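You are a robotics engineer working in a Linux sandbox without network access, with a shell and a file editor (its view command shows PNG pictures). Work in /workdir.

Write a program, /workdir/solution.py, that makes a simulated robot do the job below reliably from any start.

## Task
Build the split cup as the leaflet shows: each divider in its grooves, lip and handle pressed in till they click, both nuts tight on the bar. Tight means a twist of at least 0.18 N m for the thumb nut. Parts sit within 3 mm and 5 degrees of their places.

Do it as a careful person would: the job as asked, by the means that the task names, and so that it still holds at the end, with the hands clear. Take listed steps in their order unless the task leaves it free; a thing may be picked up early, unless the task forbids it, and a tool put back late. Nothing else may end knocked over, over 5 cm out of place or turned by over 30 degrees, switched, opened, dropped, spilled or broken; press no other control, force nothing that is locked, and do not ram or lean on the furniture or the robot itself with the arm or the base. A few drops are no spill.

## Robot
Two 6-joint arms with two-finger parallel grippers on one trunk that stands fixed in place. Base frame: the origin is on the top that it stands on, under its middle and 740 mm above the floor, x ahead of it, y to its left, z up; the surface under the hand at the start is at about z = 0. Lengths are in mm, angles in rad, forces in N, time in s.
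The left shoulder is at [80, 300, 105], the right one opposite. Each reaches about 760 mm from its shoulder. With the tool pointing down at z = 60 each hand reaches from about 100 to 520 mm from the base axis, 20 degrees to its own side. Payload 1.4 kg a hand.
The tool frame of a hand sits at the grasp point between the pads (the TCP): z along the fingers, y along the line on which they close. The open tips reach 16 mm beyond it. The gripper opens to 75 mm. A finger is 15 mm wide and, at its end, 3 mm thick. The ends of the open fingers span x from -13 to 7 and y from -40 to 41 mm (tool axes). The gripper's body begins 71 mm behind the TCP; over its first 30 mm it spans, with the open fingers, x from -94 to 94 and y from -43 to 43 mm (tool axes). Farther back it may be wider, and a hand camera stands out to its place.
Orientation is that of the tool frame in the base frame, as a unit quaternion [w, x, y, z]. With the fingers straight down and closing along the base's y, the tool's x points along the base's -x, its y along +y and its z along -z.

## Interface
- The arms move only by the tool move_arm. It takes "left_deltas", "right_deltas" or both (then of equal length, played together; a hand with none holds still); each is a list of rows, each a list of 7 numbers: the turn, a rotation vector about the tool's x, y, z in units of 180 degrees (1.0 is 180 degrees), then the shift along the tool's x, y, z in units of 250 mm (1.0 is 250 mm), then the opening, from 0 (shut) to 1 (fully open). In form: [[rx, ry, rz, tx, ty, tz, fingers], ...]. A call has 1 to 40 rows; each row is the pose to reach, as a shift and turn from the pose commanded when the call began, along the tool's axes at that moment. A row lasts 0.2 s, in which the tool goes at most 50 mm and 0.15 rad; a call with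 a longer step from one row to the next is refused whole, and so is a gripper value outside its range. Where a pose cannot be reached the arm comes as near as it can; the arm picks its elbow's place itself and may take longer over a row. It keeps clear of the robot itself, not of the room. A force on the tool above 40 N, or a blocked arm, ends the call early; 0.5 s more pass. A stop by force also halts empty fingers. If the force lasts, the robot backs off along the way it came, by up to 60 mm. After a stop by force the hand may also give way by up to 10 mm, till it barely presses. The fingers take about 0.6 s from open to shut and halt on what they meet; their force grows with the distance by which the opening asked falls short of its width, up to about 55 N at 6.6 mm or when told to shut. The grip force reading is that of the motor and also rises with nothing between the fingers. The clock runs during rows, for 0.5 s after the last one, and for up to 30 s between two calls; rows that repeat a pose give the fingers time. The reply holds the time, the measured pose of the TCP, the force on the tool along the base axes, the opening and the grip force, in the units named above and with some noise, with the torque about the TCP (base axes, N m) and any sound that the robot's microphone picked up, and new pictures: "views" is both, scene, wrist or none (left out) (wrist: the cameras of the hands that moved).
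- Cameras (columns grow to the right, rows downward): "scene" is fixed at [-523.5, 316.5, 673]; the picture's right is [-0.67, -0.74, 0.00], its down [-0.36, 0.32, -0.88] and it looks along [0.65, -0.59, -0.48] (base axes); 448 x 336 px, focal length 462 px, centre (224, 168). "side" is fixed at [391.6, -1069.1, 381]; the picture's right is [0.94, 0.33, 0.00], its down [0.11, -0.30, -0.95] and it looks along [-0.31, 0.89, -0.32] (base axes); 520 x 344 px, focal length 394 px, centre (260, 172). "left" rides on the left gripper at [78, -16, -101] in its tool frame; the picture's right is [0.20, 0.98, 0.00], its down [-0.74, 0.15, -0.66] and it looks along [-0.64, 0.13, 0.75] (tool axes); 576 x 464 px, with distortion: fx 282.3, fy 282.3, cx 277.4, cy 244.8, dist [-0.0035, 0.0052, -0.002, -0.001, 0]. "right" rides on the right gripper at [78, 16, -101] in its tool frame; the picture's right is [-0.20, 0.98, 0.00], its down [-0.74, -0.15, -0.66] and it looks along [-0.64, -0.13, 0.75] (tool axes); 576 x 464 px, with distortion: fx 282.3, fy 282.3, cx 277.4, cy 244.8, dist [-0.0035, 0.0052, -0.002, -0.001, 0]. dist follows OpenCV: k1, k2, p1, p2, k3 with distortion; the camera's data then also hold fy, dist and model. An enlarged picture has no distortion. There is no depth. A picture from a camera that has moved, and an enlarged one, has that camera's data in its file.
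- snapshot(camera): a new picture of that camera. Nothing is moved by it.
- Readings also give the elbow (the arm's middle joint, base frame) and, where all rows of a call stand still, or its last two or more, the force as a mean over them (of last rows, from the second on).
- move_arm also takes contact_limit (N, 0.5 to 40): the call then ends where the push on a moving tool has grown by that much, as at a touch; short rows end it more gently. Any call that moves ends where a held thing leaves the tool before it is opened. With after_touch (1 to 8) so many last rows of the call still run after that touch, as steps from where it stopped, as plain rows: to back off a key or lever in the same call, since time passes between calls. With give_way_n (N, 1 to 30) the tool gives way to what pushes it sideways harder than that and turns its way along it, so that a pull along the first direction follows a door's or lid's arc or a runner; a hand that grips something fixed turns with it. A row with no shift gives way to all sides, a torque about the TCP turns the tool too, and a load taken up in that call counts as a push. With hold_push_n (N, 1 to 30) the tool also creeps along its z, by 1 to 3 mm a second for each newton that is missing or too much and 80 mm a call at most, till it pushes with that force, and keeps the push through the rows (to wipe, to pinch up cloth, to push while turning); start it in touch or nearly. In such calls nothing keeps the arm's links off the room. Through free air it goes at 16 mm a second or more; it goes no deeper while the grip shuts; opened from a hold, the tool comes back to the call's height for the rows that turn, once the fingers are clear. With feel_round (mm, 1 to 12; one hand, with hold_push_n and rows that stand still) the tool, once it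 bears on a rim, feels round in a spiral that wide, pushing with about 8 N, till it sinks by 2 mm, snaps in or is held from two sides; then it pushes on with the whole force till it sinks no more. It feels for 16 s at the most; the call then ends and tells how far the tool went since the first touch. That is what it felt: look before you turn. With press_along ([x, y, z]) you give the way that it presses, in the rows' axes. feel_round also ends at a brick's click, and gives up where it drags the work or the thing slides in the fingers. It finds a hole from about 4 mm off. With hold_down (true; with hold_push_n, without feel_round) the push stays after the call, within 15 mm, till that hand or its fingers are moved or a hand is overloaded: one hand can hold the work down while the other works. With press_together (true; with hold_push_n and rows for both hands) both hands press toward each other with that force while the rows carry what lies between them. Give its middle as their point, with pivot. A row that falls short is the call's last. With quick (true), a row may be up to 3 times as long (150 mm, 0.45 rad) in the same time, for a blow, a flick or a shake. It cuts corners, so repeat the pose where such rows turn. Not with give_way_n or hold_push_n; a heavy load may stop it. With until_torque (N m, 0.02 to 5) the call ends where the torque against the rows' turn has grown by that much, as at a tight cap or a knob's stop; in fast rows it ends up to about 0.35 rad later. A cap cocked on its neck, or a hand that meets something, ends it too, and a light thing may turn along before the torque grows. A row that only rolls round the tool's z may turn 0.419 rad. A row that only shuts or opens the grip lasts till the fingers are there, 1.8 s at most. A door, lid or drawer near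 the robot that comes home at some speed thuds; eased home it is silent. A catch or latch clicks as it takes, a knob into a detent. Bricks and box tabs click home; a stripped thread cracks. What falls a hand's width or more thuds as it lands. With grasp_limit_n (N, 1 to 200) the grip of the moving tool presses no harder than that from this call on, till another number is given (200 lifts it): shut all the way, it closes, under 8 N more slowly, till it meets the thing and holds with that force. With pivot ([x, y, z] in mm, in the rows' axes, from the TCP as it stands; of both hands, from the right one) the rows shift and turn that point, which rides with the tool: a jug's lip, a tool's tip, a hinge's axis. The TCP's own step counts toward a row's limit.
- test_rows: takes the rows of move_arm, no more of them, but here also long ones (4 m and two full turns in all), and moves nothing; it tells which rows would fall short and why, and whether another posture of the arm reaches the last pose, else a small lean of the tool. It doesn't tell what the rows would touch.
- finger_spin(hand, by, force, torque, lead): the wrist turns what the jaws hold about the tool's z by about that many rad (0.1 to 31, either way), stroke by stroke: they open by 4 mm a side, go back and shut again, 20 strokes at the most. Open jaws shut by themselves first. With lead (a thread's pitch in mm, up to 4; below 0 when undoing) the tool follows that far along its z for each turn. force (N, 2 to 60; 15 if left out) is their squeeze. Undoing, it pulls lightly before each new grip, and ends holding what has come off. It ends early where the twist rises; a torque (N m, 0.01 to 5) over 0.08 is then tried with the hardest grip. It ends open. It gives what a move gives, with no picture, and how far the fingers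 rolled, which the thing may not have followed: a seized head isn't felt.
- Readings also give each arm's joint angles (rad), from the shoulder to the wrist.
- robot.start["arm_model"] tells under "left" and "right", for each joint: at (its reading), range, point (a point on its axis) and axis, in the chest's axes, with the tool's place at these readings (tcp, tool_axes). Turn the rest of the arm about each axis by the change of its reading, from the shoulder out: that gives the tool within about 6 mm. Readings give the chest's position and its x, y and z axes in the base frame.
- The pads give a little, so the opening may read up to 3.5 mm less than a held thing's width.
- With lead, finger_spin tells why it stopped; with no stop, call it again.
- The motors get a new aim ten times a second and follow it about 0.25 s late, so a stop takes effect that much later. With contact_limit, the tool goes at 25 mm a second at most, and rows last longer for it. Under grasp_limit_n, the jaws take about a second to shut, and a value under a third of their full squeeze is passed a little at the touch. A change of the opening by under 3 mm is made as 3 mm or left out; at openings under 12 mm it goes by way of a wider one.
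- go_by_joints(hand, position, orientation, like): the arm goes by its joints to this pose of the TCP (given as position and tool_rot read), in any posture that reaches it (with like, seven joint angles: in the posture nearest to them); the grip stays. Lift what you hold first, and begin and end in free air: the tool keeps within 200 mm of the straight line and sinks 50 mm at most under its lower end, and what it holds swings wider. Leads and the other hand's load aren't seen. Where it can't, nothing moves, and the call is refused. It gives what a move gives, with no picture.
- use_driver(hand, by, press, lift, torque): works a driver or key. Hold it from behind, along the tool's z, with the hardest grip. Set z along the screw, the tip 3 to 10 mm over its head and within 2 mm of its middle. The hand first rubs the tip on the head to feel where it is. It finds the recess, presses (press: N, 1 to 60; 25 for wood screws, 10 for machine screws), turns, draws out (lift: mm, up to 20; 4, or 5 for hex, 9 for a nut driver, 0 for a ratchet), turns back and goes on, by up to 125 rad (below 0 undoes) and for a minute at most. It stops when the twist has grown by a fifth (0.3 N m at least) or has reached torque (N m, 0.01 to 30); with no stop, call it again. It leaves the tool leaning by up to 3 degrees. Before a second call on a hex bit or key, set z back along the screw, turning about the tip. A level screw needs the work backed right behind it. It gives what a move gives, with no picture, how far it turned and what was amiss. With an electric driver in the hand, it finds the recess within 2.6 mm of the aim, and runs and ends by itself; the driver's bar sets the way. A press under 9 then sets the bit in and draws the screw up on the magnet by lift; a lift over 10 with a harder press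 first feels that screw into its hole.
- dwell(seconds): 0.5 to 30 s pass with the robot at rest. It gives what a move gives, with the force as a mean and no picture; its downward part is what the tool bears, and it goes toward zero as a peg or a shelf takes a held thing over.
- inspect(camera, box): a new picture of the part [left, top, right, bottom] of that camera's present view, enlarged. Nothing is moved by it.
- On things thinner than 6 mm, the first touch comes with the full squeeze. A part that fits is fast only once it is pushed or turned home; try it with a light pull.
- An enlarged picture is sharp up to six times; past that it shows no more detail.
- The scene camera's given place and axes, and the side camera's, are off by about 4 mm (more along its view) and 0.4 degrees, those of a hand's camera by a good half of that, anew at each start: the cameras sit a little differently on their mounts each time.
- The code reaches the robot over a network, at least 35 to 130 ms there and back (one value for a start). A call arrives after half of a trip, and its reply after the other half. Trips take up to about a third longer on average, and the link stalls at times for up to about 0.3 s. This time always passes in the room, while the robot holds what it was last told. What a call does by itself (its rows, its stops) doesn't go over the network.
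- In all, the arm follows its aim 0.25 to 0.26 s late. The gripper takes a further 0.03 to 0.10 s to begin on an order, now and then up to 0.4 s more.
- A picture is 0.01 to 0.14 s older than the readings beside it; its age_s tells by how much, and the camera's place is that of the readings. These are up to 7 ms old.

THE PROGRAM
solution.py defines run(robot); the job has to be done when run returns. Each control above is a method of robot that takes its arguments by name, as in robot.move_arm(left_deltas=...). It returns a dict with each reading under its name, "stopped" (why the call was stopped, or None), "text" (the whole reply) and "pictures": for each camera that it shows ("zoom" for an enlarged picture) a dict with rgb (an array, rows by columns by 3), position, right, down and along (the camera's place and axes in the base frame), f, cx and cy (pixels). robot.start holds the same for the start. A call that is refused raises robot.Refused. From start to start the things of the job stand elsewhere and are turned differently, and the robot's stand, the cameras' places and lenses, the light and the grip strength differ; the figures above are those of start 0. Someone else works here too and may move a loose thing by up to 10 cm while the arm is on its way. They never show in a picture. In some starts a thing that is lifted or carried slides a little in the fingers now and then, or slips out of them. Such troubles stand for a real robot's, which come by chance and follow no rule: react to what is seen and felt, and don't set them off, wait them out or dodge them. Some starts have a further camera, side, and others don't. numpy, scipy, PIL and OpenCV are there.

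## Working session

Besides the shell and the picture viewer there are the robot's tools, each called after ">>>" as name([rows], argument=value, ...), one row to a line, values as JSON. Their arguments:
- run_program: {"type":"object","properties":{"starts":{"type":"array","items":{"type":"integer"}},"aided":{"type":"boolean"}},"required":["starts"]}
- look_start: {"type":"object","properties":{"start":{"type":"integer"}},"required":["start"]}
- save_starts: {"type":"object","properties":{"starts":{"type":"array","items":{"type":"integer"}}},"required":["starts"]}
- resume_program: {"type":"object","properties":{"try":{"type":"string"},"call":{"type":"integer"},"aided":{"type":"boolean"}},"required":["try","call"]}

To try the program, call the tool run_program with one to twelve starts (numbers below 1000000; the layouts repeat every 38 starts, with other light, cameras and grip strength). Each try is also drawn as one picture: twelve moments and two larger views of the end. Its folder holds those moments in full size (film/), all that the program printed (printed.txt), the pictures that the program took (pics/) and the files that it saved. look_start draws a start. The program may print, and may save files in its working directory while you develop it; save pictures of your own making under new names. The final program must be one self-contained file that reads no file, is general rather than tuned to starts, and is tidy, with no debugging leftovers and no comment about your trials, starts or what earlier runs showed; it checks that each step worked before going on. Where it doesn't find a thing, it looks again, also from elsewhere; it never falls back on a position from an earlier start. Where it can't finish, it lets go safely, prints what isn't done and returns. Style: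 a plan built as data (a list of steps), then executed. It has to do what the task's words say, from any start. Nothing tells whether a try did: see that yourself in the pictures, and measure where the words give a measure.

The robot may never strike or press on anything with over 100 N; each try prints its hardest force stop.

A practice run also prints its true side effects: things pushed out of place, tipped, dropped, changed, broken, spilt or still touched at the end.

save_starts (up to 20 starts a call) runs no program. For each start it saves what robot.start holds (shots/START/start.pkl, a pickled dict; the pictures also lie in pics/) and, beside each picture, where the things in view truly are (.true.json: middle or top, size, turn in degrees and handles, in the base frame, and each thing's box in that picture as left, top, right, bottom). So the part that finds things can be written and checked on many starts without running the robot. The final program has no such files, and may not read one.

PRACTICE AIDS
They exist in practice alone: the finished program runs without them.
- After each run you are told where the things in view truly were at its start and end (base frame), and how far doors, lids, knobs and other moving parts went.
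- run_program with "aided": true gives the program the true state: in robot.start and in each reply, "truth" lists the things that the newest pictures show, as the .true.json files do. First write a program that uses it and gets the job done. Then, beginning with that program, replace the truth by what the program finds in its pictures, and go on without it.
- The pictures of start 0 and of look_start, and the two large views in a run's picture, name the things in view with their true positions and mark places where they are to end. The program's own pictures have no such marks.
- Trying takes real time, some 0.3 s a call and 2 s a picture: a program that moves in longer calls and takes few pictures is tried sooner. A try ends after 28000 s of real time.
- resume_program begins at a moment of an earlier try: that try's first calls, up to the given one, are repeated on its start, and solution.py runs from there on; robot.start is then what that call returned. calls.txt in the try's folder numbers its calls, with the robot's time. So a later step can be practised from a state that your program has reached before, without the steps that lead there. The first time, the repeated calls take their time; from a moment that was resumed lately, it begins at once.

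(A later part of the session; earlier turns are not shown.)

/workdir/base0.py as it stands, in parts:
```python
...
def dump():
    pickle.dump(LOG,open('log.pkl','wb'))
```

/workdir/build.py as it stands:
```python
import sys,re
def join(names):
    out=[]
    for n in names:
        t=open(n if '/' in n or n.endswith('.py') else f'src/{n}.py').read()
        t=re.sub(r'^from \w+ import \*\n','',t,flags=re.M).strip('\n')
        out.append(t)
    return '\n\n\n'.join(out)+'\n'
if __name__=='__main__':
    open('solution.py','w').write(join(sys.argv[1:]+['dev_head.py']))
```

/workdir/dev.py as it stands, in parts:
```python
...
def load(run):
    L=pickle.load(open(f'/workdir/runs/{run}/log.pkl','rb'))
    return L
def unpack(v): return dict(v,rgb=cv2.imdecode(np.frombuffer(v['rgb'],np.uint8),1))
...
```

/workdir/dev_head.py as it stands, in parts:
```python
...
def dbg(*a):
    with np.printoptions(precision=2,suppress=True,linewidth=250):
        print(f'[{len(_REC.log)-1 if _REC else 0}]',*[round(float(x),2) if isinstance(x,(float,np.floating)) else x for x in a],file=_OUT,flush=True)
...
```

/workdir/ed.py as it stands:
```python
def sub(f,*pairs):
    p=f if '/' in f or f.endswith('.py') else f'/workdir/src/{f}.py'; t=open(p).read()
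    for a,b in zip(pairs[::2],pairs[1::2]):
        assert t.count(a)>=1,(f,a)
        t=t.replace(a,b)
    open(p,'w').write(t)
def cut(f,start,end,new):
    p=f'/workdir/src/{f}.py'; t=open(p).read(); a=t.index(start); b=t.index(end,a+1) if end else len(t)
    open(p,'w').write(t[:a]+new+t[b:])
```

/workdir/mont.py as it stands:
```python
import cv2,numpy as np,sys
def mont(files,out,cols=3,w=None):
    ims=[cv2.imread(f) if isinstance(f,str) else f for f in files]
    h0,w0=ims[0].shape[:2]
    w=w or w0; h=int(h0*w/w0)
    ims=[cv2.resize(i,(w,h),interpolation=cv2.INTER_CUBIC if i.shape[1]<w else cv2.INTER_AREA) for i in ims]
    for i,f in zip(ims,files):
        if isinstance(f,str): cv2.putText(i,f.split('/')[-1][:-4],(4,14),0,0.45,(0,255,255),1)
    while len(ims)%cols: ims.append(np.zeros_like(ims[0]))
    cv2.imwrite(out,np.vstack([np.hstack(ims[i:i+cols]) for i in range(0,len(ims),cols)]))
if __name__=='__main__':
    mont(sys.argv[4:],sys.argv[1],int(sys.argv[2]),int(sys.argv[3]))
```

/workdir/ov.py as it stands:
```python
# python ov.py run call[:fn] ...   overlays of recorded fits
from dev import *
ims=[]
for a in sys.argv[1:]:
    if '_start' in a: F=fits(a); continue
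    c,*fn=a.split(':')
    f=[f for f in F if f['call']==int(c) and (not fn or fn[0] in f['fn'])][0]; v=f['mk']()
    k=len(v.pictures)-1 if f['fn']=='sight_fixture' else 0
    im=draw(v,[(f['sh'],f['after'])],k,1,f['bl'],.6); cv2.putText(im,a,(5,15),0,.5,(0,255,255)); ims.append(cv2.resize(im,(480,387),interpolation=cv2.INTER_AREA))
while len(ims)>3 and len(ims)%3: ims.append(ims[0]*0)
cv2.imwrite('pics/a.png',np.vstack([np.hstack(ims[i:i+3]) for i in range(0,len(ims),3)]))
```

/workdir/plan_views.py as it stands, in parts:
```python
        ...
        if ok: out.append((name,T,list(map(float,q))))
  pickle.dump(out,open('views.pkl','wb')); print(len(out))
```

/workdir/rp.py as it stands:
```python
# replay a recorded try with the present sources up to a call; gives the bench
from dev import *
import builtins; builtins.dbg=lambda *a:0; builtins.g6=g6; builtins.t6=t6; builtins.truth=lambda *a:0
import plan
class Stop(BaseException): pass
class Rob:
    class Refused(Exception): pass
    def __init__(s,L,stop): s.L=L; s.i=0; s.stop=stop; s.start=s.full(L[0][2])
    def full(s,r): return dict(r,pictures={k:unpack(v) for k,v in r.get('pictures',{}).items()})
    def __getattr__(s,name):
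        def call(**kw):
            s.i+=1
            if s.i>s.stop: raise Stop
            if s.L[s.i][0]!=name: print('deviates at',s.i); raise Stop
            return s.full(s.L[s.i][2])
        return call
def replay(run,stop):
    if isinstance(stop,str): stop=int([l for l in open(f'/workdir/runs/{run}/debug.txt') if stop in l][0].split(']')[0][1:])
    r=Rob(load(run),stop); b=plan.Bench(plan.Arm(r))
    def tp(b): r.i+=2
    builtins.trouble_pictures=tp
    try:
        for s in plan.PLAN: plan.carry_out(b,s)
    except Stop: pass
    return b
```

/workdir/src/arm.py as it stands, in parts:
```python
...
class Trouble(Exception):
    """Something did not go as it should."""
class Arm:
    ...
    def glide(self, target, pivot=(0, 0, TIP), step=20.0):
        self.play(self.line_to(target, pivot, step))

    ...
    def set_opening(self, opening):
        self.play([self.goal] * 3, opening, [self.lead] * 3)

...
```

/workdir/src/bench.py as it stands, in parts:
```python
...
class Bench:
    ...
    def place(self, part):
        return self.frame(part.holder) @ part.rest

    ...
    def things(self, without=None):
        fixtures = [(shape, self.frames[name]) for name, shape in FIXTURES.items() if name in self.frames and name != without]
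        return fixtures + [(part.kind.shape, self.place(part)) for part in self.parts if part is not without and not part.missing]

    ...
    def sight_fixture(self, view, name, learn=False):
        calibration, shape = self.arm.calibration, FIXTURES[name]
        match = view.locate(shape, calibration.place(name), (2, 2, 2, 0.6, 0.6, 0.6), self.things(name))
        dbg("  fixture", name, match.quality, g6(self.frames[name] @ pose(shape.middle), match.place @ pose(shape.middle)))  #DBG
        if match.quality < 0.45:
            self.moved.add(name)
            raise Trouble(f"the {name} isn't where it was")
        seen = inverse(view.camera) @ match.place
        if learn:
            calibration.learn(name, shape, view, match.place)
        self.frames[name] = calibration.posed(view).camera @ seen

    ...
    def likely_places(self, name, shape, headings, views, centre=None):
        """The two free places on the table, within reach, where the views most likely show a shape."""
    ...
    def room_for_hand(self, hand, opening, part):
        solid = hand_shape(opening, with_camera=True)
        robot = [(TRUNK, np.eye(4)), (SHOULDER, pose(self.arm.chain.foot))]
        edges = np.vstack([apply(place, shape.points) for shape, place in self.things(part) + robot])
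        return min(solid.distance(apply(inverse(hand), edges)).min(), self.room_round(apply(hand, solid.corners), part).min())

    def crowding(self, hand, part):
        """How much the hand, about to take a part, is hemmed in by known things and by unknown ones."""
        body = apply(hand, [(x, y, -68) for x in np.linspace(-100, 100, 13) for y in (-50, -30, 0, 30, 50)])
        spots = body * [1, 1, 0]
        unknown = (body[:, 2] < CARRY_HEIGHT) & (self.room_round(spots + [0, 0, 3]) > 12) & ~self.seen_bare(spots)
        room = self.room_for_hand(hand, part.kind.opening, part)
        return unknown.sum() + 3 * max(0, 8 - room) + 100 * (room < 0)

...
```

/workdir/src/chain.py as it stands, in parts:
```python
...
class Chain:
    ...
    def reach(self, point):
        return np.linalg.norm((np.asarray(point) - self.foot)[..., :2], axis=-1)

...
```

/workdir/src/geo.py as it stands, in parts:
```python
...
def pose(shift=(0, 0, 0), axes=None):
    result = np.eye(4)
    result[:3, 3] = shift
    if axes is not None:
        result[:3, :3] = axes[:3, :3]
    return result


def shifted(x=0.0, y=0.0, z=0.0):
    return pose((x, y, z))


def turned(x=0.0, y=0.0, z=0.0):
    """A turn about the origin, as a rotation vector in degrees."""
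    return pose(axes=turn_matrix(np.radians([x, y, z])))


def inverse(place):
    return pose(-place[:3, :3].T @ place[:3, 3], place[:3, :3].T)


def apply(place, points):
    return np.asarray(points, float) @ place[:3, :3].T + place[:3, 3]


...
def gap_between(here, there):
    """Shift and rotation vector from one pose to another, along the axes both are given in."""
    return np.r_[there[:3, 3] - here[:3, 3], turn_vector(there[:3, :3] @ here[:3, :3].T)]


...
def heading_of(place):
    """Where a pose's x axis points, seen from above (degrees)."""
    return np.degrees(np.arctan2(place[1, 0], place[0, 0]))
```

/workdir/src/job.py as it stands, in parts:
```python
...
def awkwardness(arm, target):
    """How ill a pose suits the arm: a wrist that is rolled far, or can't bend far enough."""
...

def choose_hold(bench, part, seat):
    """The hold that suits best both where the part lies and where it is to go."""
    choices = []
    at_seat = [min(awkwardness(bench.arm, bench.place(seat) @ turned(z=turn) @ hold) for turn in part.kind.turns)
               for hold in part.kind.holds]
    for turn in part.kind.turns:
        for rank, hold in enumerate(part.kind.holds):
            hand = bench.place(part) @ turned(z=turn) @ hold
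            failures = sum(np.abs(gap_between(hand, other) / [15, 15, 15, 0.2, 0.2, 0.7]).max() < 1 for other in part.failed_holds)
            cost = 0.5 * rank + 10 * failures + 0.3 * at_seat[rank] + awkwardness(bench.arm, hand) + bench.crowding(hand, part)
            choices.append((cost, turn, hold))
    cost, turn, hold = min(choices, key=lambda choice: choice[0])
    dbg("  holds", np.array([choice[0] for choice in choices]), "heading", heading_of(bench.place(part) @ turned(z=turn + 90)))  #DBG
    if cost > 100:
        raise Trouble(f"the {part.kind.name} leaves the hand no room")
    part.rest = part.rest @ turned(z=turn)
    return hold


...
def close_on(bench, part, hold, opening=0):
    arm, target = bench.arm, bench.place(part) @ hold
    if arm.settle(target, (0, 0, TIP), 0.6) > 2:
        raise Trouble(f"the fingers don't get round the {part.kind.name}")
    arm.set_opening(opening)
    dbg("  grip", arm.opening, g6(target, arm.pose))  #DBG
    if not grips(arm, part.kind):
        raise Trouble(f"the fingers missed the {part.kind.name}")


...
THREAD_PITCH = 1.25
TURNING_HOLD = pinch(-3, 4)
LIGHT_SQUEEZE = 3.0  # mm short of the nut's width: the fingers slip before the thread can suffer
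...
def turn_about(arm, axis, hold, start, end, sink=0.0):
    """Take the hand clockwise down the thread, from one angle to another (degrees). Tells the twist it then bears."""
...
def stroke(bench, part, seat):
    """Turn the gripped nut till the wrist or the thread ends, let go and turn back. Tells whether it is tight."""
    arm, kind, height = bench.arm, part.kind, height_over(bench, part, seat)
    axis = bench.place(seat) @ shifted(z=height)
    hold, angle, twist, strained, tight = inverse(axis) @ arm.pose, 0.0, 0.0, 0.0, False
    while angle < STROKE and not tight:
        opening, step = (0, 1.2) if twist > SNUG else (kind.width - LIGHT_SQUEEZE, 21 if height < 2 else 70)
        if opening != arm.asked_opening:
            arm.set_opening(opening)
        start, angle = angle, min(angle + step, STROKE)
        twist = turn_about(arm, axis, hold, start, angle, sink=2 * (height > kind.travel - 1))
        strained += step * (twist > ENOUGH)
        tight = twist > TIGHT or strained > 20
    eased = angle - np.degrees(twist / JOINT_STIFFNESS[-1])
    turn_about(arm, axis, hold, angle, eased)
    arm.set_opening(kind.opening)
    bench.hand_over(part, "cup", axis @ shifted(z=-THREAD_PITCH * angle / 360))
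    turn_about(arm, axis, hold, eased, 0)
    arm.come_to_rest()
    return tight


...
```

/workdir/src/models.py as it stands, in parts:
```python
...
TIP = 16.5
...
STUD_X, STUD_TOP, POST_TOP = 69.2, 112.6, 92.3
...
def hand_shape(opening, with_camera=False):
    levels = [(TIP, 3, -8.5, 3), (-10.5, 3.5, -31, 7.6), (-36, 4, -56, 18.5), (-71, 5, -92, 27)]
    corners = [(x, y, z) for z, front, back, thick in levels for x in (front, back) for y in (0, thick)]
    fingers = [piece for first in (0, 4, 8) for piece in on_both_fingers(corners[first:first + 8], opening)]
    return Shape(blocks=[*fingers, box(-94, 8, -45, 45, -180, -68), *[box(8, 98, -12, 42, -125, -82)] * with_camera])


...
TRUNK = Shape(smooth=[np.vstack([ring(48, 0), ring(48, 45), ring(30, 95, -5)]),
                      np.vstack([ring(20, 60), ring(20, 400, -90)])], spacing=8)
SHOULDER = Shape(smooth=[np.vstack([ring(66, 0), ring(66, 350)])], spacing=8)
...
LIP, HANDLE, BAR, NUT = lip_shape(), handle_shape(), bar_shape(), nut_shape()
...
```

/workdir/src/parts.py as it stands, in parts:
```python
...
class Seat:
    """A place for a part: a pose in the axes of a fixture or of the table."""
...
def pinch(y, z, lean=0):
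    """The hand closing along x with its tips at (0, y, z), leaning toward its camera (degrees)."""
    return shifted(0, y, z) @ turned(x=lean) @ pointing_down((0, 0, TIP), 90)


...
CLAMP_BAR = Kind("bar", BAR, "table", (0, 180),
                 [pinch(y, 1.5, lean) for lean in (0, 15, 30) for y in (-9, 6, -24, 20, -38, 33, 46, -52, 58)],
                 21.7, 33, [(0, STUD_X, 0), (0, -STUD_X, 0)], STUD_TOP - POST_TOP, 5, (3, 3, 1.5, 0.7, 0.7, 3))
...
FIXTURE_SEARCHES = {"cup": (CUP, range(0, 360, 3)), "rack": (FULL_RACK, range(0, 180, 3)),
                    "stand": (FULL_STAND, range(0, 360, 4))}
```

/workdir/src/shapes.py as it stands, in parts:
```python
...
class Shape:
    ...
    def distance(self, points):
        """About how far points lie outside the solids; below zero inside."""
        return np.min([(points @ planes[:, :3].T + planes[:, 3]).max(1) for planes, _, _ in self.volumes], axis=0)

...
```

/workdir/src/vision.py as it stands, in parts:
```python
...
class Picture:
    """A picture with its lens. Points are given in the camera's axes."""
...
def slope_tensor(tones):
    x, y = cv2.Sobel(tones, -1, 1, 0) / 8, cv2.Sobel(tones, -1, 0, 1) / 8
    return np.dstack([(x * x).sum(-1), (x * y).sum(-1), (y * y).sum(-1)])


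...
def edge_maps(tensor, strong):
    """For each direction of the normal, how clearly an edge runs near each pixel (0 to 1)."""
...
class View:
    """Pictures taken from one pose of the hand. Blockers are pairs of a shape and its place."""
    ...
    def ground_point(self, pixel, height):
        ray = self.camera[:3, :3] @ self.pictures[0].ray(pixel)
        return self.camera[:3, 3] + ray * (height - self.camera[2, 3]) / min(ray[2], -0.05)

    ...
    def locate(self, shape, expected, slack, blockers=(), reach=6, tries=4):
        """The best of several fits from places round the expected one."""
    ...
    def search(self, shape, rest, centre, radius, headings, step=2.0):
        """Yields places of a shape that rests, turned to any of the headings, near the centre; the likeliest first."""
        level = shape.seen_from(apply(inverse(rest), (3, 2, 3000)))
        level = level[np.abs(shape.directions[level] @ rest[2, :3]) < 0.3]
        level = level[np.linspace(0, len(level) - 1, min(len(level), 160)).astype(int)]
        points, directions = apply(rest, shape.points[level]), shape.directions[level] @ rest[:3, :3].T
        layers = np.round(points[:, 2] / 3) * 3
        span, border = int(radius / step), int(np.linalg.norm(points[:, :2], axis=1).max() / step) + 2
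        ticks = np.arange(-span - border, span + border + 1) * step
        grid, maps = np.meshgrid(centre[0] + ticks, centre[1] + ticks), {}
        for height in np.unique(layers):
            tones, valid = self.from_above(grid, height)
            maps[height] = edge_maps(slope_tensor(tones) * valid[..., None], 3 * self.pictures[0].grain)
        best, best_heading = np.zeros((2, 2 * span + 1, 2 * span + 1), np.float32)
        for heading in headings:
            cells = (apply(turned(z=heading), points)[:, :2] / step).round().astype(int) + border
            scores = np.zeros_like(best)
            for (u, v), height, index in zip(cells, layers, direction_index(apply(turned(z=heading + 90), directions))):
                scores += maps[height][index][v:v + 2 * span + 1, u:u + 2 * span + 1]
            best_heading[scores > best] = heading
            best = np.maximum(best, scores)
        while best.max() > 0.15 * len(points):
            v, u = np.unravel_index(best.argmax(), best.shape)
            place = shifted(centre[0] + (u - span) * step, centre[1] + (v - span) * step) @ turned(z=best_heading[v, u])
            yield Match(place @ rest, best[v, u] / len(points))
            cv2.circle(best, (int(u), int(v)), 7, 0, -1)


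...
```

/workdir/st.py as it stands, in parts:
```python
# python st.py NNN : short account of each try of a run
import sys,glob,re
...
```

```bash
cd /workdir; python st.py 026 | cut -c1-170 | grep -v "no room\|holds\|  < [ 0-9]"; grep "find bar" runs/026_start135/debug.txt;  grep -A1 "holds" runs/026_start135/debug.txt | tail -2; grep -B4 -A6 "TROUBLE" runs/026_start33/debug.txt | cut -c1-140; grep -h " find " runs/026_*/debug.txt | grep -v STEP | awk '$4>0.55{print $3,$5}' | sort | uniq -c | head -20
```

```text
== 026_start135
   minq r.divi=0.69 h.lip=0.71 | entered 7 | snap at ['19', '19'] | nuts [] twist 0
== 026_start2
[511]   held bar 0.72 [-0.2   0.14 -1.41  1.34  0.33  0.09] slid 0.89 [-0.02 -0.36 -4.87 -1.13  0.09  0.03]
   minq f.cup=0.74 h.bar=0.72 | entered 10 | snap at ['19', '19'] | nuts [('10', '-0.55'), ('10', '0.1')] twist 0.55
== 026_start30
   minq  | entered 10 | snap at ['19', '19'] | nuts [('10', '-0.48'), ('10', '0.07')] twist 0.6
== 026_start31
   minq  | entered 10 | snap at ['19', '19'] | nuts [('10', '-0.26'), ('10', '-0.26')] twist 0.59
== 026_start32
[461]   held handle 0.83 [-0.12 -0.23 -1.55  0.05 -0.31 -0.18] slid 0.84 [ 0.    0.64 -2.73  0.08 -0.06 -0.03]
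   minq  | entered 10 | snap at ['19', '19'] | nuts [('10', '-0.67'), ('10', '0.03')] twist 0.57
== 026_start33
   < [422]   settle 8 2.1
[422] TROUBLE the fingers don't get round the lip |  click in the lip 0
   < [885]   settle 8 21.68
[885] TROUBLE the fingers don't get round the nut |  screw the first nut tight 0
   minq f.cup=0.7 | entered 10 | snap at ['14', '14'] | nuts [('0', '-0.'), ('10', '0.04')] twist 0.59
== 026_start34
   minq  | entered 10 | snap at ['19', '14'] | nuts [('10', '-0.62'), ('10', '0.1')] twist 0.58
== 026_start35
   minq f.cup=0.74 r.bar=0.74 | entered 10 | snap at ['19', '14'] | nuts [('10', '-0.83'), ('10', '0.11')] twist 0.57
== 026_start36
[187]   held medium divider 0.94 [ 0.   -1.52 -0.31 -0.08 -0.05  0.02] slid 0.94 [-0.01 -1.66 -0.38 -0.2  -0.02 -0.02]
   minq f.cup=0.74 | entered 10 | snap at ['19', '19'] | nuts [('10', '-0.6'), ('10', '-0.14')] twist 0.58
== 026_start37
[441]   held lip 0.62 [-0.03 -0.45 -1.12  0.84  0.17  0.07] slid 0.89 [ 0.01  1.34 -3.33  2.35  0.03 -0.03]
   minq h.lip=0.62 | entered 10 | snap at ['19', '19'] | nuts [('10', '-0.56'), ('10', '0.22')] twist 0.62
== 026_start4
[822]   held nut 0.84 [-0.06 -0.25 -1.48 -0.02  0.01 -0.02] slid 0.85 [ 0.01  0.16 -1.97  0.36  0.    0.02]
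   minq  | entered 10 | snap at ['19', '19'] | nuts [('10', '-0.26'), ('10', '0.15')] twist 0.59
[522]   find bar 0.31 0.89 [ 421.76 -464.27   -1.14] 45.15
[523]   find bar 0.23 0.67 [ 352.36 -393.73   -0.42] 45.36
[529]   find bar 0.28 0.89 [ 422.52 -462.22   -0.85] 45.52
[530]   find bar 0.23 0.88 [ 428.95 -468.53   -0.73] 45.58
[555]   find bar 0.0 0.0 [ 260.97 -126.35   -0.37] 54.04
[556]   find bar 0.14 0.13 [ 243.5  -144.53    0.  ] 55.17
[562]   find bar 0.33 1.0 [ 412.97 -110.82    0.37] 60.9
[563]   find bar 0.32 1.0 [ 399.76 -103.48    0.3 ] 60.93
[589]   find bar 0.84 1.0 [ 166.77 -159.65   -0.87] 144.53
[590]   find bar 0.69 1.0 [ 162.17 -168.46   -3.62] 144.57
[610]   holds [   inf    inf    inf    inf    inf    inf    inf    inf    inf    inf    inf    inf    inf    inf    inf    inf    inf    inf    inf    inf    inf    inf    inf    inf    inf    inf    inf 158.78 159.28 159.21 160.28 184.21 161.15 161.65 188.71
 133.97 189.46 164.2  187.9  164.31 193.92 164.73 166.28 197.71 166.19 191.31 188.99 197.14 189.3  208.58 168.99 170.06 245.78 172.06] heading 54.53
[407]   fixture stand 0.86 [ 0.44 -0.65  0.3  -0.01 -0.04 -0.24]
[407]   resting lip 0.92 [ 0.01 -0.06 -0.04  0.15  0.07  0.01]
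[411]   settle 3 0.92
[422]   settle 8 2.1
[422] TROUBLE the fingers don't get round the lip
[424] ext picture
[424] STEP click in the lip 1
[426]   holds [12. inf inf inf] heading 89.95
[437]   fixture stand 0.88 [-0.26  0.21  0.18  0.    0.01  0.08]
[437]   resting lip 0.92 [-0.02  0.04  0.    0.01  0.01  0.04]
[440]   settle 2 0.66
--
[876]   fixture cup 0.7 [ 1.69 -4.81  1.96  0.79  1.22  0.14]
[876]   resting nut 0.89 [-0.48 -0.48 -0.02  0.87  0.39  1.58]
[876]   NUT 9 [-0.66 -0.13 -0.36] [ 0.93 -0.12  1.59] None
[885]   settle 8 21.68
[885] TROUBLE the fingers don't get round the nut
[887] ext picture
[887] STEP screw the first nut tight 1
[895]   fixture cup 0.78 [-1.41  4.8  -2.44 -0.34 -0.92  0.11]
[895]   resting nut 0.91 [-0.28  0.24  0.52 -0.45 -0.3  11.99]
[899]   settle 3 0.41
[900]   grip 28.8 [-0.23  0.02  0.82  0.05 -0.21 -0.03]
      1 bar 0.77
      1 bar 0.79
      1 bar 0.86
      1 bar 0.87
      1 bar 0.91
      1 bar 0.97
      1 bar 0.98
     14 bar 1.0
      1 nut 0.75
      5 nut 0.99
     13 nut 1.0
      4 nut 1.01
      1 nut 1.02
      3 rack 0.95
      1 rack 0.97
      1 rack 0.98
      3 rack 0.99
      7 rack 1.0
      1 rack 1.05
      2 stand 0.98
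```

```bash
cd /workdir && grep -B16 -A1 "TROUBLE the fingers don't get round the nut" runs/026_start33/debug.txt | cut -c1-140; python - <<'E'
from dev import *
L=load('026_start33')
for i in range(868,890):
    n,kw,r=L[i]
    if 'right_position' in r: print(i,n,len(kw.get('right_deltas',[])),r['time'],r['right_position'],r['right_opening'],r['right_wrist_force'],r['right_joint angles'][3:],(np.array(kw['right_deltas'][-1])*[180,180,180,250,250,250,75]).round(1))
    else: print(i,n,[v.get('age_s') for v in r['pictures'].values()])
E
python ov.py 026_start33 876:fix 876:rest 895:fix
```

```text
[860]    turn 21.0 0.05 [ 0.09 -0.08  0.09  0.13  0.12 -0.34] 0.09 28.2 26.0
[861]    turn 42.0 0.08 [-0.22 -0.45  0.03  0.36 -0.04 -0.56] 0.08 28.2 26.4
[862]    turn 63.0 0.07 [-0.23 -0.72  0.34  0.16 -0.11 -0.39] 0.07 28.2 27.1
[863]    turn 84.0 0.07 [-0.58 -0.9   0.19  0.36 -0.18 -0.51] 0.11 28.2 26.2
[864]    turn 105.0 0.04 [-0.63 -1.33  0.39  0.28 -0.15 -0.19] 0.07 28.2 26.6
[865]    turn 126.0 0.04 [-1.01 -0.64  0.17  0.36 -0.3  -0.3 ] 0.09 28.2 26.1
[866]    turn 147.0 0.04 [-1.7  -0.55  0.03  0.06 -0.54 -0.18] 0.08 28.2 26.7
[867]    turn 168.0 -0.01 [-1.49 -0.58  0.21 -0.06 -0.77  0.05] 0.1 28.2 26.2
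[868]    turn 189.0 0.05 [-1.52 -0.23 -0.02  0.05 -0.49 -0.28] 0.11 28.2 26.5
[869]    turn 210.0 0.04 [-0.3  -0.34  0.02 -0.27 -0.44 -0.42] 0.07 28.2 26.5
[870]    turn 209.78 0.03 [-0.49 -0.44  0.33 -0.18 -0.52 -0.35] -0.02 28.2 26.5
[873]    turn 0 -0.05 [-18.86  -9.65   2.26   2.38  -4.12  -1.06] -0.11 39.1 0.0
[876]   fixture cup 0.7 [ 1.69 -4.81  1.96  0.79  1.22  0.14]
[876]   resting nut 0.89 [-0.48 -0.48 -0.02  0.87  0.39  1.58]
[876]   NUT 9 [-0.66 -0.13 -0.36] [ 0.93 -0.12  1.59] None
[885]   settle 8 21.68
[885] TROUBLE the fingers don't get round the nut
[887] ext picture
868 move_arm 3 1043.9 [367.9, -202.1, 122.1] 28.2 [4.1, 1.0, 3.5] [1.587, 1.34, 1.597, 1.393] [ 0.1  0.  21.  -1.2 -0.2  0.3 25.1]
869 move_arm 3 1045.1 [367.5, -202.1, 121.9] 28.2 [9.0, 1.6, 4.6] [1.663, 1.328, 1.595, 1.754] [ 0.1  0.  20.9 -0.8 -0.1  0.2 25.1]
870 move_arm 1 1045.9 [367.4, -202.3, 121.6] 28.2 [-1.2, -0.5, 1.1] [1.662, 1.328, 1.597, 1.752] [-0.  -0.  -0.6  0.  -0.  -0.  25.1]
871 move_arm 3 1047.3 [367.4, -202.0, 121.7] 39.4 [-0.2, -0.6, 0.0] [1.662, 1.328, 1.592, 1.752] [ 0.  0.  0.  0.  0.  0. 39.]
872 move_arm 22 1052.4 [363.3, -194.3, 120.1] 39.4 [1.4, 1.3, -0.3] [1.489, 1.339, 1.564, -0.696] [  -1.4    0.1 -154.2    3.8   -6.9   -1.6   39. ]
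873 move_arm 8 1054.6 [359.8, -182.4, 121.2] 39.1 [6.4, 7.0, 5.1] [1.669, 1.299, 1.499, -1.634] [ -0.3  -0.1 -55.8   2.9  -2.   -0.   39. ]
874 move_arm 3 1055.8 [359.6, -182.6, 121.0] 39.1 [1.2, 5.2, 2.6] [1.669, 1.3, 1.499, -1.634] [ 0.  0.  0.  0.  0.  0. 39.]
875 inspect [0.05]
876 inspect [0.031]
877 move_arm 2 1057.4 [361.4, -186.1, 121.6] 39.1 [-11.1, 2.5, -3.0] [1.639, 1.332, 1.466, -1.656] [-1.  -1.1  0.4  8.  -0.1 -1.  39. ]
878 move_arm 1 1058.2 [362.9, -188.6, 122.3] 39.1 [-5.9, 6.7, -0.3] [1.637, 1.333, 1.468, -1.672] [-1.2  1.5  0.6  9.8  5.7 -0.8 39. ]
879 move_arm 1 1059.1 [363.6, -188.9, 122.7] 39.1 [2.4, 12.7, 3.5] [1.637, 1.33, 1.463, -1.67] [-0.5 -0.1  0.5  1.1  2.2  1.1 39. ]
880 move_arm 1 1059.9 [363.3, -188.9, 122.5] 39.1 [-2.4, 7.5, 2.0] [1.637, 1.332, 1.461, -1.672] [-0.3 -0.   0.1 -0.1  1.   1.5 39. ]
881 move_arm 1 1060.7 [363.3, -189.1, 122.4] 38.8 [-5.7, 7.1, 1.5] [1.639, 1.332, 1.459, -1.672] [-0.3 -0.   0.1 -0.1  1.3  1.4 39. ]
882 move_arm 1 1061.5 [363.6, -189.0, 122.2] 39.1 [-0.1, 7.6, 3.5] [1.639, 1.328, 1.459, -1.667] [-0.3 -0.   0.2 -0.1  0.8  1.3 39. ]
883 move_arm 1 1062.3 [363.4, -189.1, 122.2] 39.1 [-1.9, 7.9, 2.8] [1.639, 1.328, 1.459, -1.669] [-0.2 -0.  -0.  -0.   0.3  1.1 39. ]
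884 move_arm 1 1063.1 [363.9, -188.9, 120.8] 39.1 [0.9, 8.4, 4.3] [1.644, 1.321, 1.459, -1.669] [-0.2 -0.   0.1 -0.   0.4  1.2 39. ]
885 move_arm 1 1063.9 [363.8, -189.2, 120.7] 39.1 [1.1, 10.2, 5.1] [1.644, 1.321, 1.459, -1.665] [ 0.   0.   0.1  0.1 -0.4  0.1 39. ]
886 snapshot [0.045]
887 inspect [0.051]
888 move_arm 3 1065.3 [363.8, -189.1, 120.6] 38.8 [-1.9, 7.5, 3.5] [1.644, 1.321, 1.459, -1.665] [ 0.  0.  0.  0.  0.  0. 39.]
889 move_arm 3 1066.6 [363.2, -215.3, 150.3] 39.4 [-3.1, -1.0, -2.6] [1.524, 1.48, 1.559, -1.663] [  1.7  -0.2  -0.4  -2.3  -4.3 -37.   39. ]
```

View /workdir/pics/a.png

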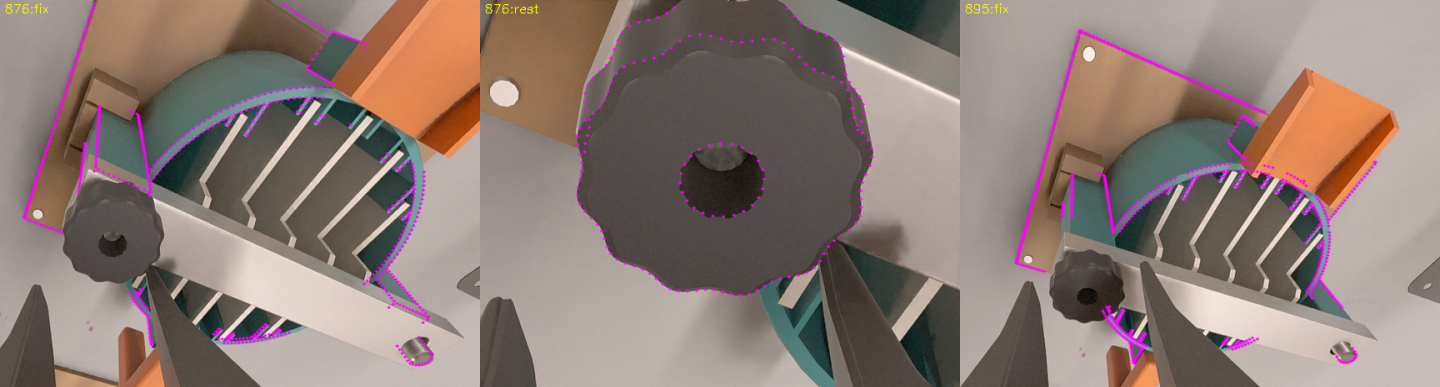

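```bash
cd /workdir && cat > t_f.py <<'E'
from rp import *
from plan import *
b=replay('026_start135','STEP find the bar')
print([np.r_[p[:2,3],heading_of(p)].round() for p in b.likely_places('bar',BAR,range(0,180,2),b.last_round)])
for v in b.last_round[4:6]:
    for g in islice(filter(lambda g:b.arm.chain.reach(g.place[:3,3])<540,v.search(BAR,np.eye(4),v.ground_point(v.pictures[0].centre,0),330,range(0,180,2))),8):
        m=v.locate(BAR,g.place,(3,3,1.5,.7,.7,2),reach=0,tries=1); print(g.place[:2,3],round(g.quality,2),round(m.quality,2),m.length)
b=replay('026_start135','STEP lay the bar')
p=b.parts[-1]; print(b.place(p))
robot=[(TRUNK,np.eye(4)),(SHOULDER,pose(b.arm.chain.foot))]
names={id(v):n for n,v in globals().items() if isinstance(v,Shape)}
for turn in (0,180):
  for lean in (-30,-15,0,15,30):
    for y in (-52,-24,-9,6,33,58):
        h=b.place(p)@turned(z=turn)@pinch(y,1.5,lean); a=awkwardness(b.arm,h)
        if a==np.inf: continue
        S=hand_shape(33,True)
        print(turn,lean,y,round(a,1),[(names[id(s)],round(S.distance(apply(inverse(h)@pl,s.points)).min())) for s,pl in b.things(p)+robot if S.distance(apply(inverse(h)@pl,s.points)).min()<10])
E
python t_f.py;  for d in runs/02[56]*; do grep settle $d/debug.txt | awk -v d=$d '{n++; if($3==8)k++; if($4>1)m++; if($4>x&&$4<10)x=$4} END{printf "%s:%d/%d/%d max %.1f  ", substr(d,15),n,k,m,x}'; done
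```

```text
[array([ 459., -458.,   47.]), array([ 446., -446.,   47.])]
[ 312.63 -260.89] 0.43 0.26 450
[ 506.63 -310.89] 0.43 0.25 450
[ 534.63 -320.89] 0.43 0.32 450
[262.63  -8.89] 0.42 0.36 406
[260.63 197.11] 0.41 0.31 450
[ 370.63 -274.89] 0.41 0.22 450
[ 554.63 -328.89] 0.41 0.36 450
[ 508.63 -330.89] 0.41 0.18 450
[ 360.97 -158.6 ] 0.44 0.46 444
[ 28.97 -70.6 ] 0.43 0.42 450
[304.97 -44.6 ] 0.43 0.31 450
[326.97 -56.6 ] 0.43 0.24 450
[342.97 -64.6 ] 0.42 0.18 450
[542.97 -90.6 ] 0.42 0.29 450
[ 382.97 -100.6 ] 0.42 0.34 450
[364.97 -90.6 ] 0.42 0.33 450
Trying to lay the bar over the studs: the bar leaves the hand no room.
[[  -0.81   -0.58    0.01  166.77]
 [   0.58   -0.81   -0.01 -159.65]
 [   0.01    0.      1.     -0.87]
 [   0.      0.      0.      1.  ]]
0 -30 58 4.8 [('SHOULDER', -17)]
180 -30 -52 0.0 [('CUP', 8), ('HANDLE', -33)]
180 -30 -24 0.0 [('CUP', 9), ('HANDLE', -29)]
180 -30 -9 0.0 [('CUP', 9), ('HANDLE', -21)]
180 -30 6 0.0 [('CUP', 9), ('HANDLE', -11)]
180 -30 33 0.0 [('HANDLE', -5)]
180 -30 58 0.0 []
180 -15 -52 0.0 [('CUP', 9), ('HANDLE', -23), ('SHOULDER', -8)]
180 -15 -24 0.0 [('CUP', 9), ('HANDLE', -19)]
180 -15 -9 0.0 [('CUP', 9), ('HANDLE', -15)]
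180 -15 6 0.0 [('CUP', 9), ('HANDLE', -11)]
180 -15 33 0.0 [('HANDLE', -9)]
180 -15 58 0.0 [('HANDLE', 6)]
180 0 -52 0.0 [('HANDLE', -2), ('SHOULDER', -19)]
180 0 -24 0.0 [('HANDLE', -11), ('SHOULDER', -11)]
180 0 -9 0.0 [('HANDLE', -12), ('SHOULDER', 4)]
180 0 6 0.0 [('HANDLE', -12)]
180 0 33 0.0 [('HANDLE', -12)]
180 0 58 0.0 [('HANDLE', -2)]
180 15 -52 0.0 [('SHOULDER', -20)]
180 15 -24 0.0 [('HANDLE', 6), ('SHOULDER', -19)]
180 15 -9 0.0 [('HANDLE', -5), ('SHOULDER', -20)]
180 15 6 0.0 [('HANDLE', -12), ('SHOULDER', -11)]
180 15 33 0.0 [('HANDLE', -11)]
180 15 58 0.0 [('CUP', 9), ('HANDLE', -11)]
180 30 -52 0.0 [('SHOULDER', -33)]
180 30 -24 0.0 [('SHOULDER', -20)]
180 30 -9 0.0 [('SHOULDER', -19)]
180 30 6 0.0 [('HANDLE', 4), ('SHOULDER', -18)]
180 30 33 0.0 [('HANDLE', -11), ('SHOULDER', -7)]
180 30 58 0.0 [('CUP', 10), ('HANDLE', -12)]
18:68/11/5 max 1.4  19:63/12/3 max 1.3  20:62/7/1 max 1.2  22:63/13/5 max 1.4  23:69/7/1 max 1.1  24:61/9/2 max 1.9  25:66/14/4 max 1.7  26:65/10/2 max 1.4  27:67/13/1 max 1.3  28:67/10/2 max 1.2  29:74/12/6 max 1.9  97:32/8/3 max 2.3  135:35/6/1 max 1.2  2:64/13/0 max 1.0  30:61/6/3 max 1.7  31:60/8/3 max 1.4  32:63/7/1 max 1.9  33:70/17/8 max 2.1  34:67/9/0 max 1.0  35:62/7/2 max 1.1  36:66/8/2 max 1.6  37:66/15/3 max 1.4  4:64/10/1 max 1.3  
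```

```bash
cd /workdir && cat > mkviews.py <<'E'
from rp import *
from plan import *
import re,os
D=pickle.load(open('views.pkl','rb')) if os.path.exists('views.pkl') else {}
for run in sys.argv[1:]:
    b=replay(run,'STEP slide in the wide'); T={}
    for l in open(f'runs/{run}/debug.txt'):
        m=re.match(r'\[\d+\] +find (\w+) ([\d.]+) ([\d.]+) \[(.*)\]',l)
        if 'TROUBLE' in l and "isn't where" in l and 'nut' in l: break
        if m and float(m[2])>.75: T.setdefault(m[1],[]).append(np.array(m[4].split(),float)[:2])
    if int(run.split('start')[1])%38==21: T.update(bar=[np.array([167,-159])],nut=[np.array([336,-505]),np.array([511,-504])])
    L=b.arm.robot.L; S=[e[2]['pictures']['right'] for e in L if e[0]=='snapshot'][:6]
    D[run]=dict(T=T,frames=b.frames,V=[(p,v.joints,v.opening,v.hand,v.camera) for p,v in zip(S,b.last_round)])
pickle.dump(D,open('views.pkl','wb'))
E
python mkviews.py 026_start135 025_start97 024_start21 024_start59 026_start30 026_start31 026_start33 026_start35 026_start37 026_start2 025_start26 025_start18 025_start23 025_start29 2>&1 | tail -3
cat > t_rank.py <<'E'
from rp import *
from plan import *
import vision
D=pickle.load(open('views.pkl','rb')); em=vision.edge_maps
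for k in (0,.6,1.):
  R={}
  for run,d in D.items():
    V=[View([Picture(unpack(p))],*r) for p,*r in d['V']]
    for n,s,h in (('bar',BAR,range(0,180,2)),('nut',NUT,range(0,30,10)),('stand',*FIXTURE_SEARCHES['stand']),('rack',*FIXTURE_SEARCHES['rack'])):
        vision.edge_maps=lambda t,s:[m-k*cv2.GaussianBlur(m,(0,0),7) for m in em(t,s)]
        G=[]
        for v in V:
            for g in islice(filter(lambda g:85<np.linalg.norm(g.place[:2,3]-[60,-300])<540,v.search(s,np.eye(4),v.ground_point(v.pictures[0].centre,0),330,h)),4):
                m=v.locate(s,g.place,(3,3,1.5,.7,.7,h.step),reach=0,tries=1); G.append((m.quality*g.quality,m.place[:2,3]))
        T=d['T'][n][:2 if n=='nut' else 1]
        good=min(max([q for q,p in G if np.linalg.norm(p-t)<15] or [0]) for t in T); bad=max([q for q,p in G if all(np.linalg.norm(p-t)>45 for t in d['T'][n])] or [.01])
        R.setdefault(n,[]).append(good/bad)
  for n in R: print(k,n,np.round(R[n],1),flush=True)
E
timeout 570 python t_rank.py
```

```text
    D[run]=dict(T=T,frames=b.frames,V=[(p,v.joints,v.opening,v.hand,v.camera) for p,v in zip(S,b.last_round)])
    ~^^^^^
TypeError: list indices must be integers or slices, not strTraceback (most recent call last):
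  File "/workdir/t_rank.py", line 7, in <module>
    for run,d in D.items():
                 ^^^^^^^
AttributeError: 'list' object has no attribute 'items'
```

```bash
cd /workdir && sed -i "s/'views.pkl'/'rounds.pkl'/g" mkviews.py t_rank.py && python mkviews.py 026_start135 025_start97 024_start21 024_start59 026_start30 026_start31 026_start33 026_start35 026_start37 026_start2 025_start26 025_start18 025_start23 025_start29 2>&1 | tail -3; timeout 450 python t_rank.py
```

```text
0 bar [0.  1.6 1.8 1.7 1.3 1.8 1.7 1.7 1.8 1.8 2.7 2.5 1.5 1.3]
0 nut [2.6 2.9 2.7 2.4 3.2 3.  2.9 3.3 3.6 3.  3.1 3.2 2.9 3.1]
0 stand [3.2 3.2 3.2 3.1 3.4 3.1 3.1 3.2 3.3 3.1 3.6 3.  3.3 3.3]
0 rack [2.9 2.3 2.3 4.2 2.9 3.6 2.7 3.5 3.4 3.  2.5 2.3 3.8 2.7]
0.6 bar [2.  2.  2.2 2.1 1.3 2.2 1.8 1.8 2.1 2.  2.9 3.  1.7 1.3]
0.6 nut [2.9 3.1 3.6 3.  3.6 3.5 3.1 3.6 4.3 3.3 3.4 3.6 3.4 3.6]
0.6 stand [4.3 3.8 3.8 3.8 3.7 3.4 3.4 3.5 3.5 3.5 3.9 3.4 4.  3.9]
0.6 rack [2.1 2.4 2.4 2.3 2.1 1.9 2.6 3.3 3.5 2.  3.4 2.3 3.7 2.2]
```

```bash
cd /workdir && python - <<'E'
from ed import *
sub('vision','''            maps[height] = edge_maps(slope_tensor(tones) * valid[..., None], 3 * self.pictures[0].grain)
''','''            # An edge counts for less amid many others.
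            maps[height] = [edges - 0.6 * cv2.GaussianBlur(edges, (0, 0), 7)
                            for edges in edge_maps(slope_tensor(tones) * valid[..., None], 3 * self.pictures[0].grain)]
''',"0.15 * len(points)","0.1 * len(points)")
sub('parts',"[pinch(y, 1.5, lean) for lean in (0, 15, 30) for y in (-9, 6, -24, 20, -38, 33, 46, -52, 58)]",
"[pinch(y, z, lean) for z, lean in ((1.5, 0), (1.5, 15), (3, -15), (2.5, 30), (5, -30))\n                  for y in (-9, 6, -24, 20, -38, 33, 46, -52, 58)]")
cut('job','def choose_hold','    dbg("  holds"','''def choose_hold(bench, part, seat):
    """The hold that suits best both where the part lies and where it is to go."""
    def cost_at(place, hold):
        cost = awkwardness(bench.arm, place @ hold)
        return cost if np.isinf(cost) else cost + bench.crowding(place @ hold, part)

    choices, turns = [], [turned(z=turn) for turn in part.kind.turns]
    for rank, hold in enumerate(part.kind.holds):
        at_seat = min(cost_at(bench.place(seat) @ turn, hold) for turn in turns)
        for turn in turns:
            gaps = [gap_between(bench.place(part) @ turn @ hold, failed) for failed in part.failed_holds]
            failures = sum(np.abs(gap / [15, 15, 15, 0.2, 0.2, 0.7]).max() < 1 for gap in gaps)
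            choices.append((0.5 * rank + 10 * failures + 0.3 * at_seat + cost_at(bench.place(part) @ turn, hold), turn, hold))
    cost, turn, hold = min(choices, key=lambda choice: choice[0])
''')
sub('job','''np.array([choice[0] for choice in choices]), "heading", heading_of(bench.place(part) @ turned(z=turn + 90)))''','''np.sort([choice[0] for choice in choices])[:5], "tips", apply(hold, (0, 0, TIP)), "lean", hold[1, 2], "heading", heading_of(bench.place(part) @ turn) + 90)''',
"    part.rest = part.rest @ turned(z=turn)\n    return hold","    part.rest = part.rest @ turn\n    return hold",
"TURNING_HOLD = pinch(-3, 4)","TURNING_HOLD = pinch(-3, 5.5)",
"    turn_about(arm, axis, hold, eased, 0)","    turn_about(arm, axis, hold, eased, 0, sink=-2)",
"0.6) > 2:","0.6) > 3:")
sub('bench','''        room = self.room_for_hand(hand, part.kind.opening, part)
''','''        room = min(self.room_for_hand(shifted(z=height) @ hand, part.kind.opening, part) for height in (0, 25, 50, 75))
''','''"""How much the hand, about to take a part, is''','''"""How much the hand, coming down to a part, is''')
E
python build.py $(cat LIB); cat > t_f.py <<'E'
from rp import *
from plan import *
import builtins
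for run in ('025_start23','025_start26'):
    b=replay(run,'STEP lay the bar'); builtins.dbg=print; t=time.time()
    choose_hold(b,b.parts[-1],Seat('cup',shifted(z=POST_TOP)@turned(z=90))); print(time.time()-t); builtins.dbg=lambda *a:0
E
python t_f.py
```

```text
  holds [10.22 11.16 14.33 15.64 16.15] tips [  0.  -52.    1.5] lean 0.25881904510252074 heading 6.986315895203887
3.369821071624756
deviates at 155
  holds [0.31 1.45] tips [ 0. -7. 50.] lean 0.0 heading -89.55172334875647
0.07528376579284668
```

```bash
cd /workdir && sed -n 8,30p runs/019_start1/debug.txt | cut -c1-330; python - <<'E'
from dev import *
L=load('019_start1')
for i in range(66,min(78,len(L))):
    n,kw,r=L[i]
    if 'right_position' in r: print(i,n,len(kw.get('right_deltas',[])),r['time'],r['right_position'],r['right_opening'],r['right_grip_force'],r['right_wrist_force'],r.get('heard'))
    else: print(i,n,[ (t['name'],t['centre'],t['yaw']) for t in r.get('truth',[]) if 'bar' in t['name']])
E
grep -n "CLAMP_BAR =" -A2 runs/019_start1/solution.py
```

```text
[41] cup 0.91 [-1.41 -1.62 -0.22 -0.01  0.05  0.28]
[48]   find bar 0.97 1.0 [289.39 -64.74  -1.24] 81.83
[49]   find bar 0.74 1.0 [279.6  -62.94  -2.11] 81.79
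[49]   holds [  inf   inf   inf   inf   inf   inf  5.47   inf  6.28   inf   inf   inf   inf   inf   inf   inf   inf   inf   inf   inf   inf   inf   inf   inf   inf   inf   inf  0.06  1.55  1.07  1.54  2.08  2.54  3.03  3.6   5.03  4.6   5.08  5.61  6.07  6.63
  8.06  7.55  8.16  8.55  9.14  9.62 10.17 10.6  11.21 11.58 12.07 12.75 13.06] heading -8.17
[63]   resting bar 0.8 [ 3.16 -0.19 -0.13 -0.04 -0.46 -0.1 ]
[64]   settle 0 0.86
[67]   settle 1 0.56
[68]   grip 21.4 [-0.47 -0.16  0.03 -0.07 -0.1  -0.15]
[69]   held bar 0.89 [ 0.03  0.15  0.4  -0.2   0.18 -0.11] slid 0.89 [-0.    0.11  0.57 -0.29  0.02 -0.11]
[69]   way out 15.32 [0. 0. 7.]
[73]   >> {'stopped': 'stopped in row 6 (right hand): the held thing left the tool; the commanded pose is now the measured one', 'stopped in row 6 (right hand)': 'the held thing left the tool; the commanded pose is now the measured one'}
[79]   held bar 0.21 [-0.07  0.48  0.01 -0.11  0.03 -0.05] slid 0.26 [  0.01  -1.39 -11.91   2.68  -0.     0.03]
66 move_arm 2 90.2 [270.2, -77.1, 21.5] 33.0 0.0 [0.3, 0.2, 2.2] None
67 move_arm 1 91.0 [270.0, -78.2, 20.5] 33.0 0.0 [3.4, 2.8, 0.9] None
68 move_arm 3 92.4 [269.8, -77.9, 20.3] 21.4 54.8 [0.0, 0.4, 0.1] None
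69 inspect [('clamp bar', [273.0, -68.0, 6.0], -98.0)]
70 move_arm 2 93.5 [269.4, -79.5, 24.5] 21.4 55.3 [0.5, 1.1, -2.7] None
71 move_arm 1 94.3 [269.5, -79.4, 24.3] 21.4 55.1 [0.3, 1.0, -2.1] None
72 move_arm 6 96.0 [271.0, -79.1, 55.7] 21.4 54.9 [-2.7, -1.1, -3.5] None
73 move_arm 9 98.0 [274.1, -78.0, 114.9] 0.0 41.7 [-0.2, 0.1, 0.1] None
74 go_by_joints 0 98.8 [274.0, -78.0, 115.0] 0.0 42.0 [-1.6, 0.0, -0.7] None
75 move_arm 13 102.0 [289.6, -206.7, 158.1] 0.0 41.2 [-0.2, 1.0, -1.0] None
76 move_arm 2 102.9 [290.2, -206.7, 153.0] 0.0 41.9 [0.8, 1.2, 1.6] None
77 move_arm 3 104.1 [290.1, -206.8, 153.1] 0.0 41.5 [0.1, 0.5, 1.2] None
991:CLAMP_BAR = Kind("bar", BAR, "table", (0, 180),
992-                 [pinch(y, 2, lean) for lean in (0, 15, 30) for y in (-9, 6, -24, 20, -38, 33, 46, -52, 58)],
993-                 21.7, 33, [(0, STUD_X, 0), (0, -STUD_X, 0)], STUD_TOP - POST_TOP, (3, 3, 1.5, 0.7, 0.7, 3))
```

```bash
cd /workdir && cat > exp/drop.py <<'E'
_DROPS={"medium divider":16,"lip":10,"handle":12,"bar":60,"nut":60}
_lift=lift
def lift(bench,part):
    h=_DROPS.pop(part.kind.name,None)
    if h is None: return _lift(bench,part)
    arm=bench.arm
    if h>40: _lift(bench,part); h-=39
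    arm.glide(shifted(z=h)@arm.goal_pose,step=6)
    arm.set_opening(part.kind.width+8); arm.glide(shifted(z=35)@arm.goal_pose,step=8); arm.set_opening(0); arm.set_opening(0)
    arm.goal, arm.lead, arm.adrift = arm.goal+arm.lead, np.zeros(6), True
    raise Trouble("INJECTED drop")
E
python build.py $(cat LIB) exp/drop.py
```

```text
(no output)
```

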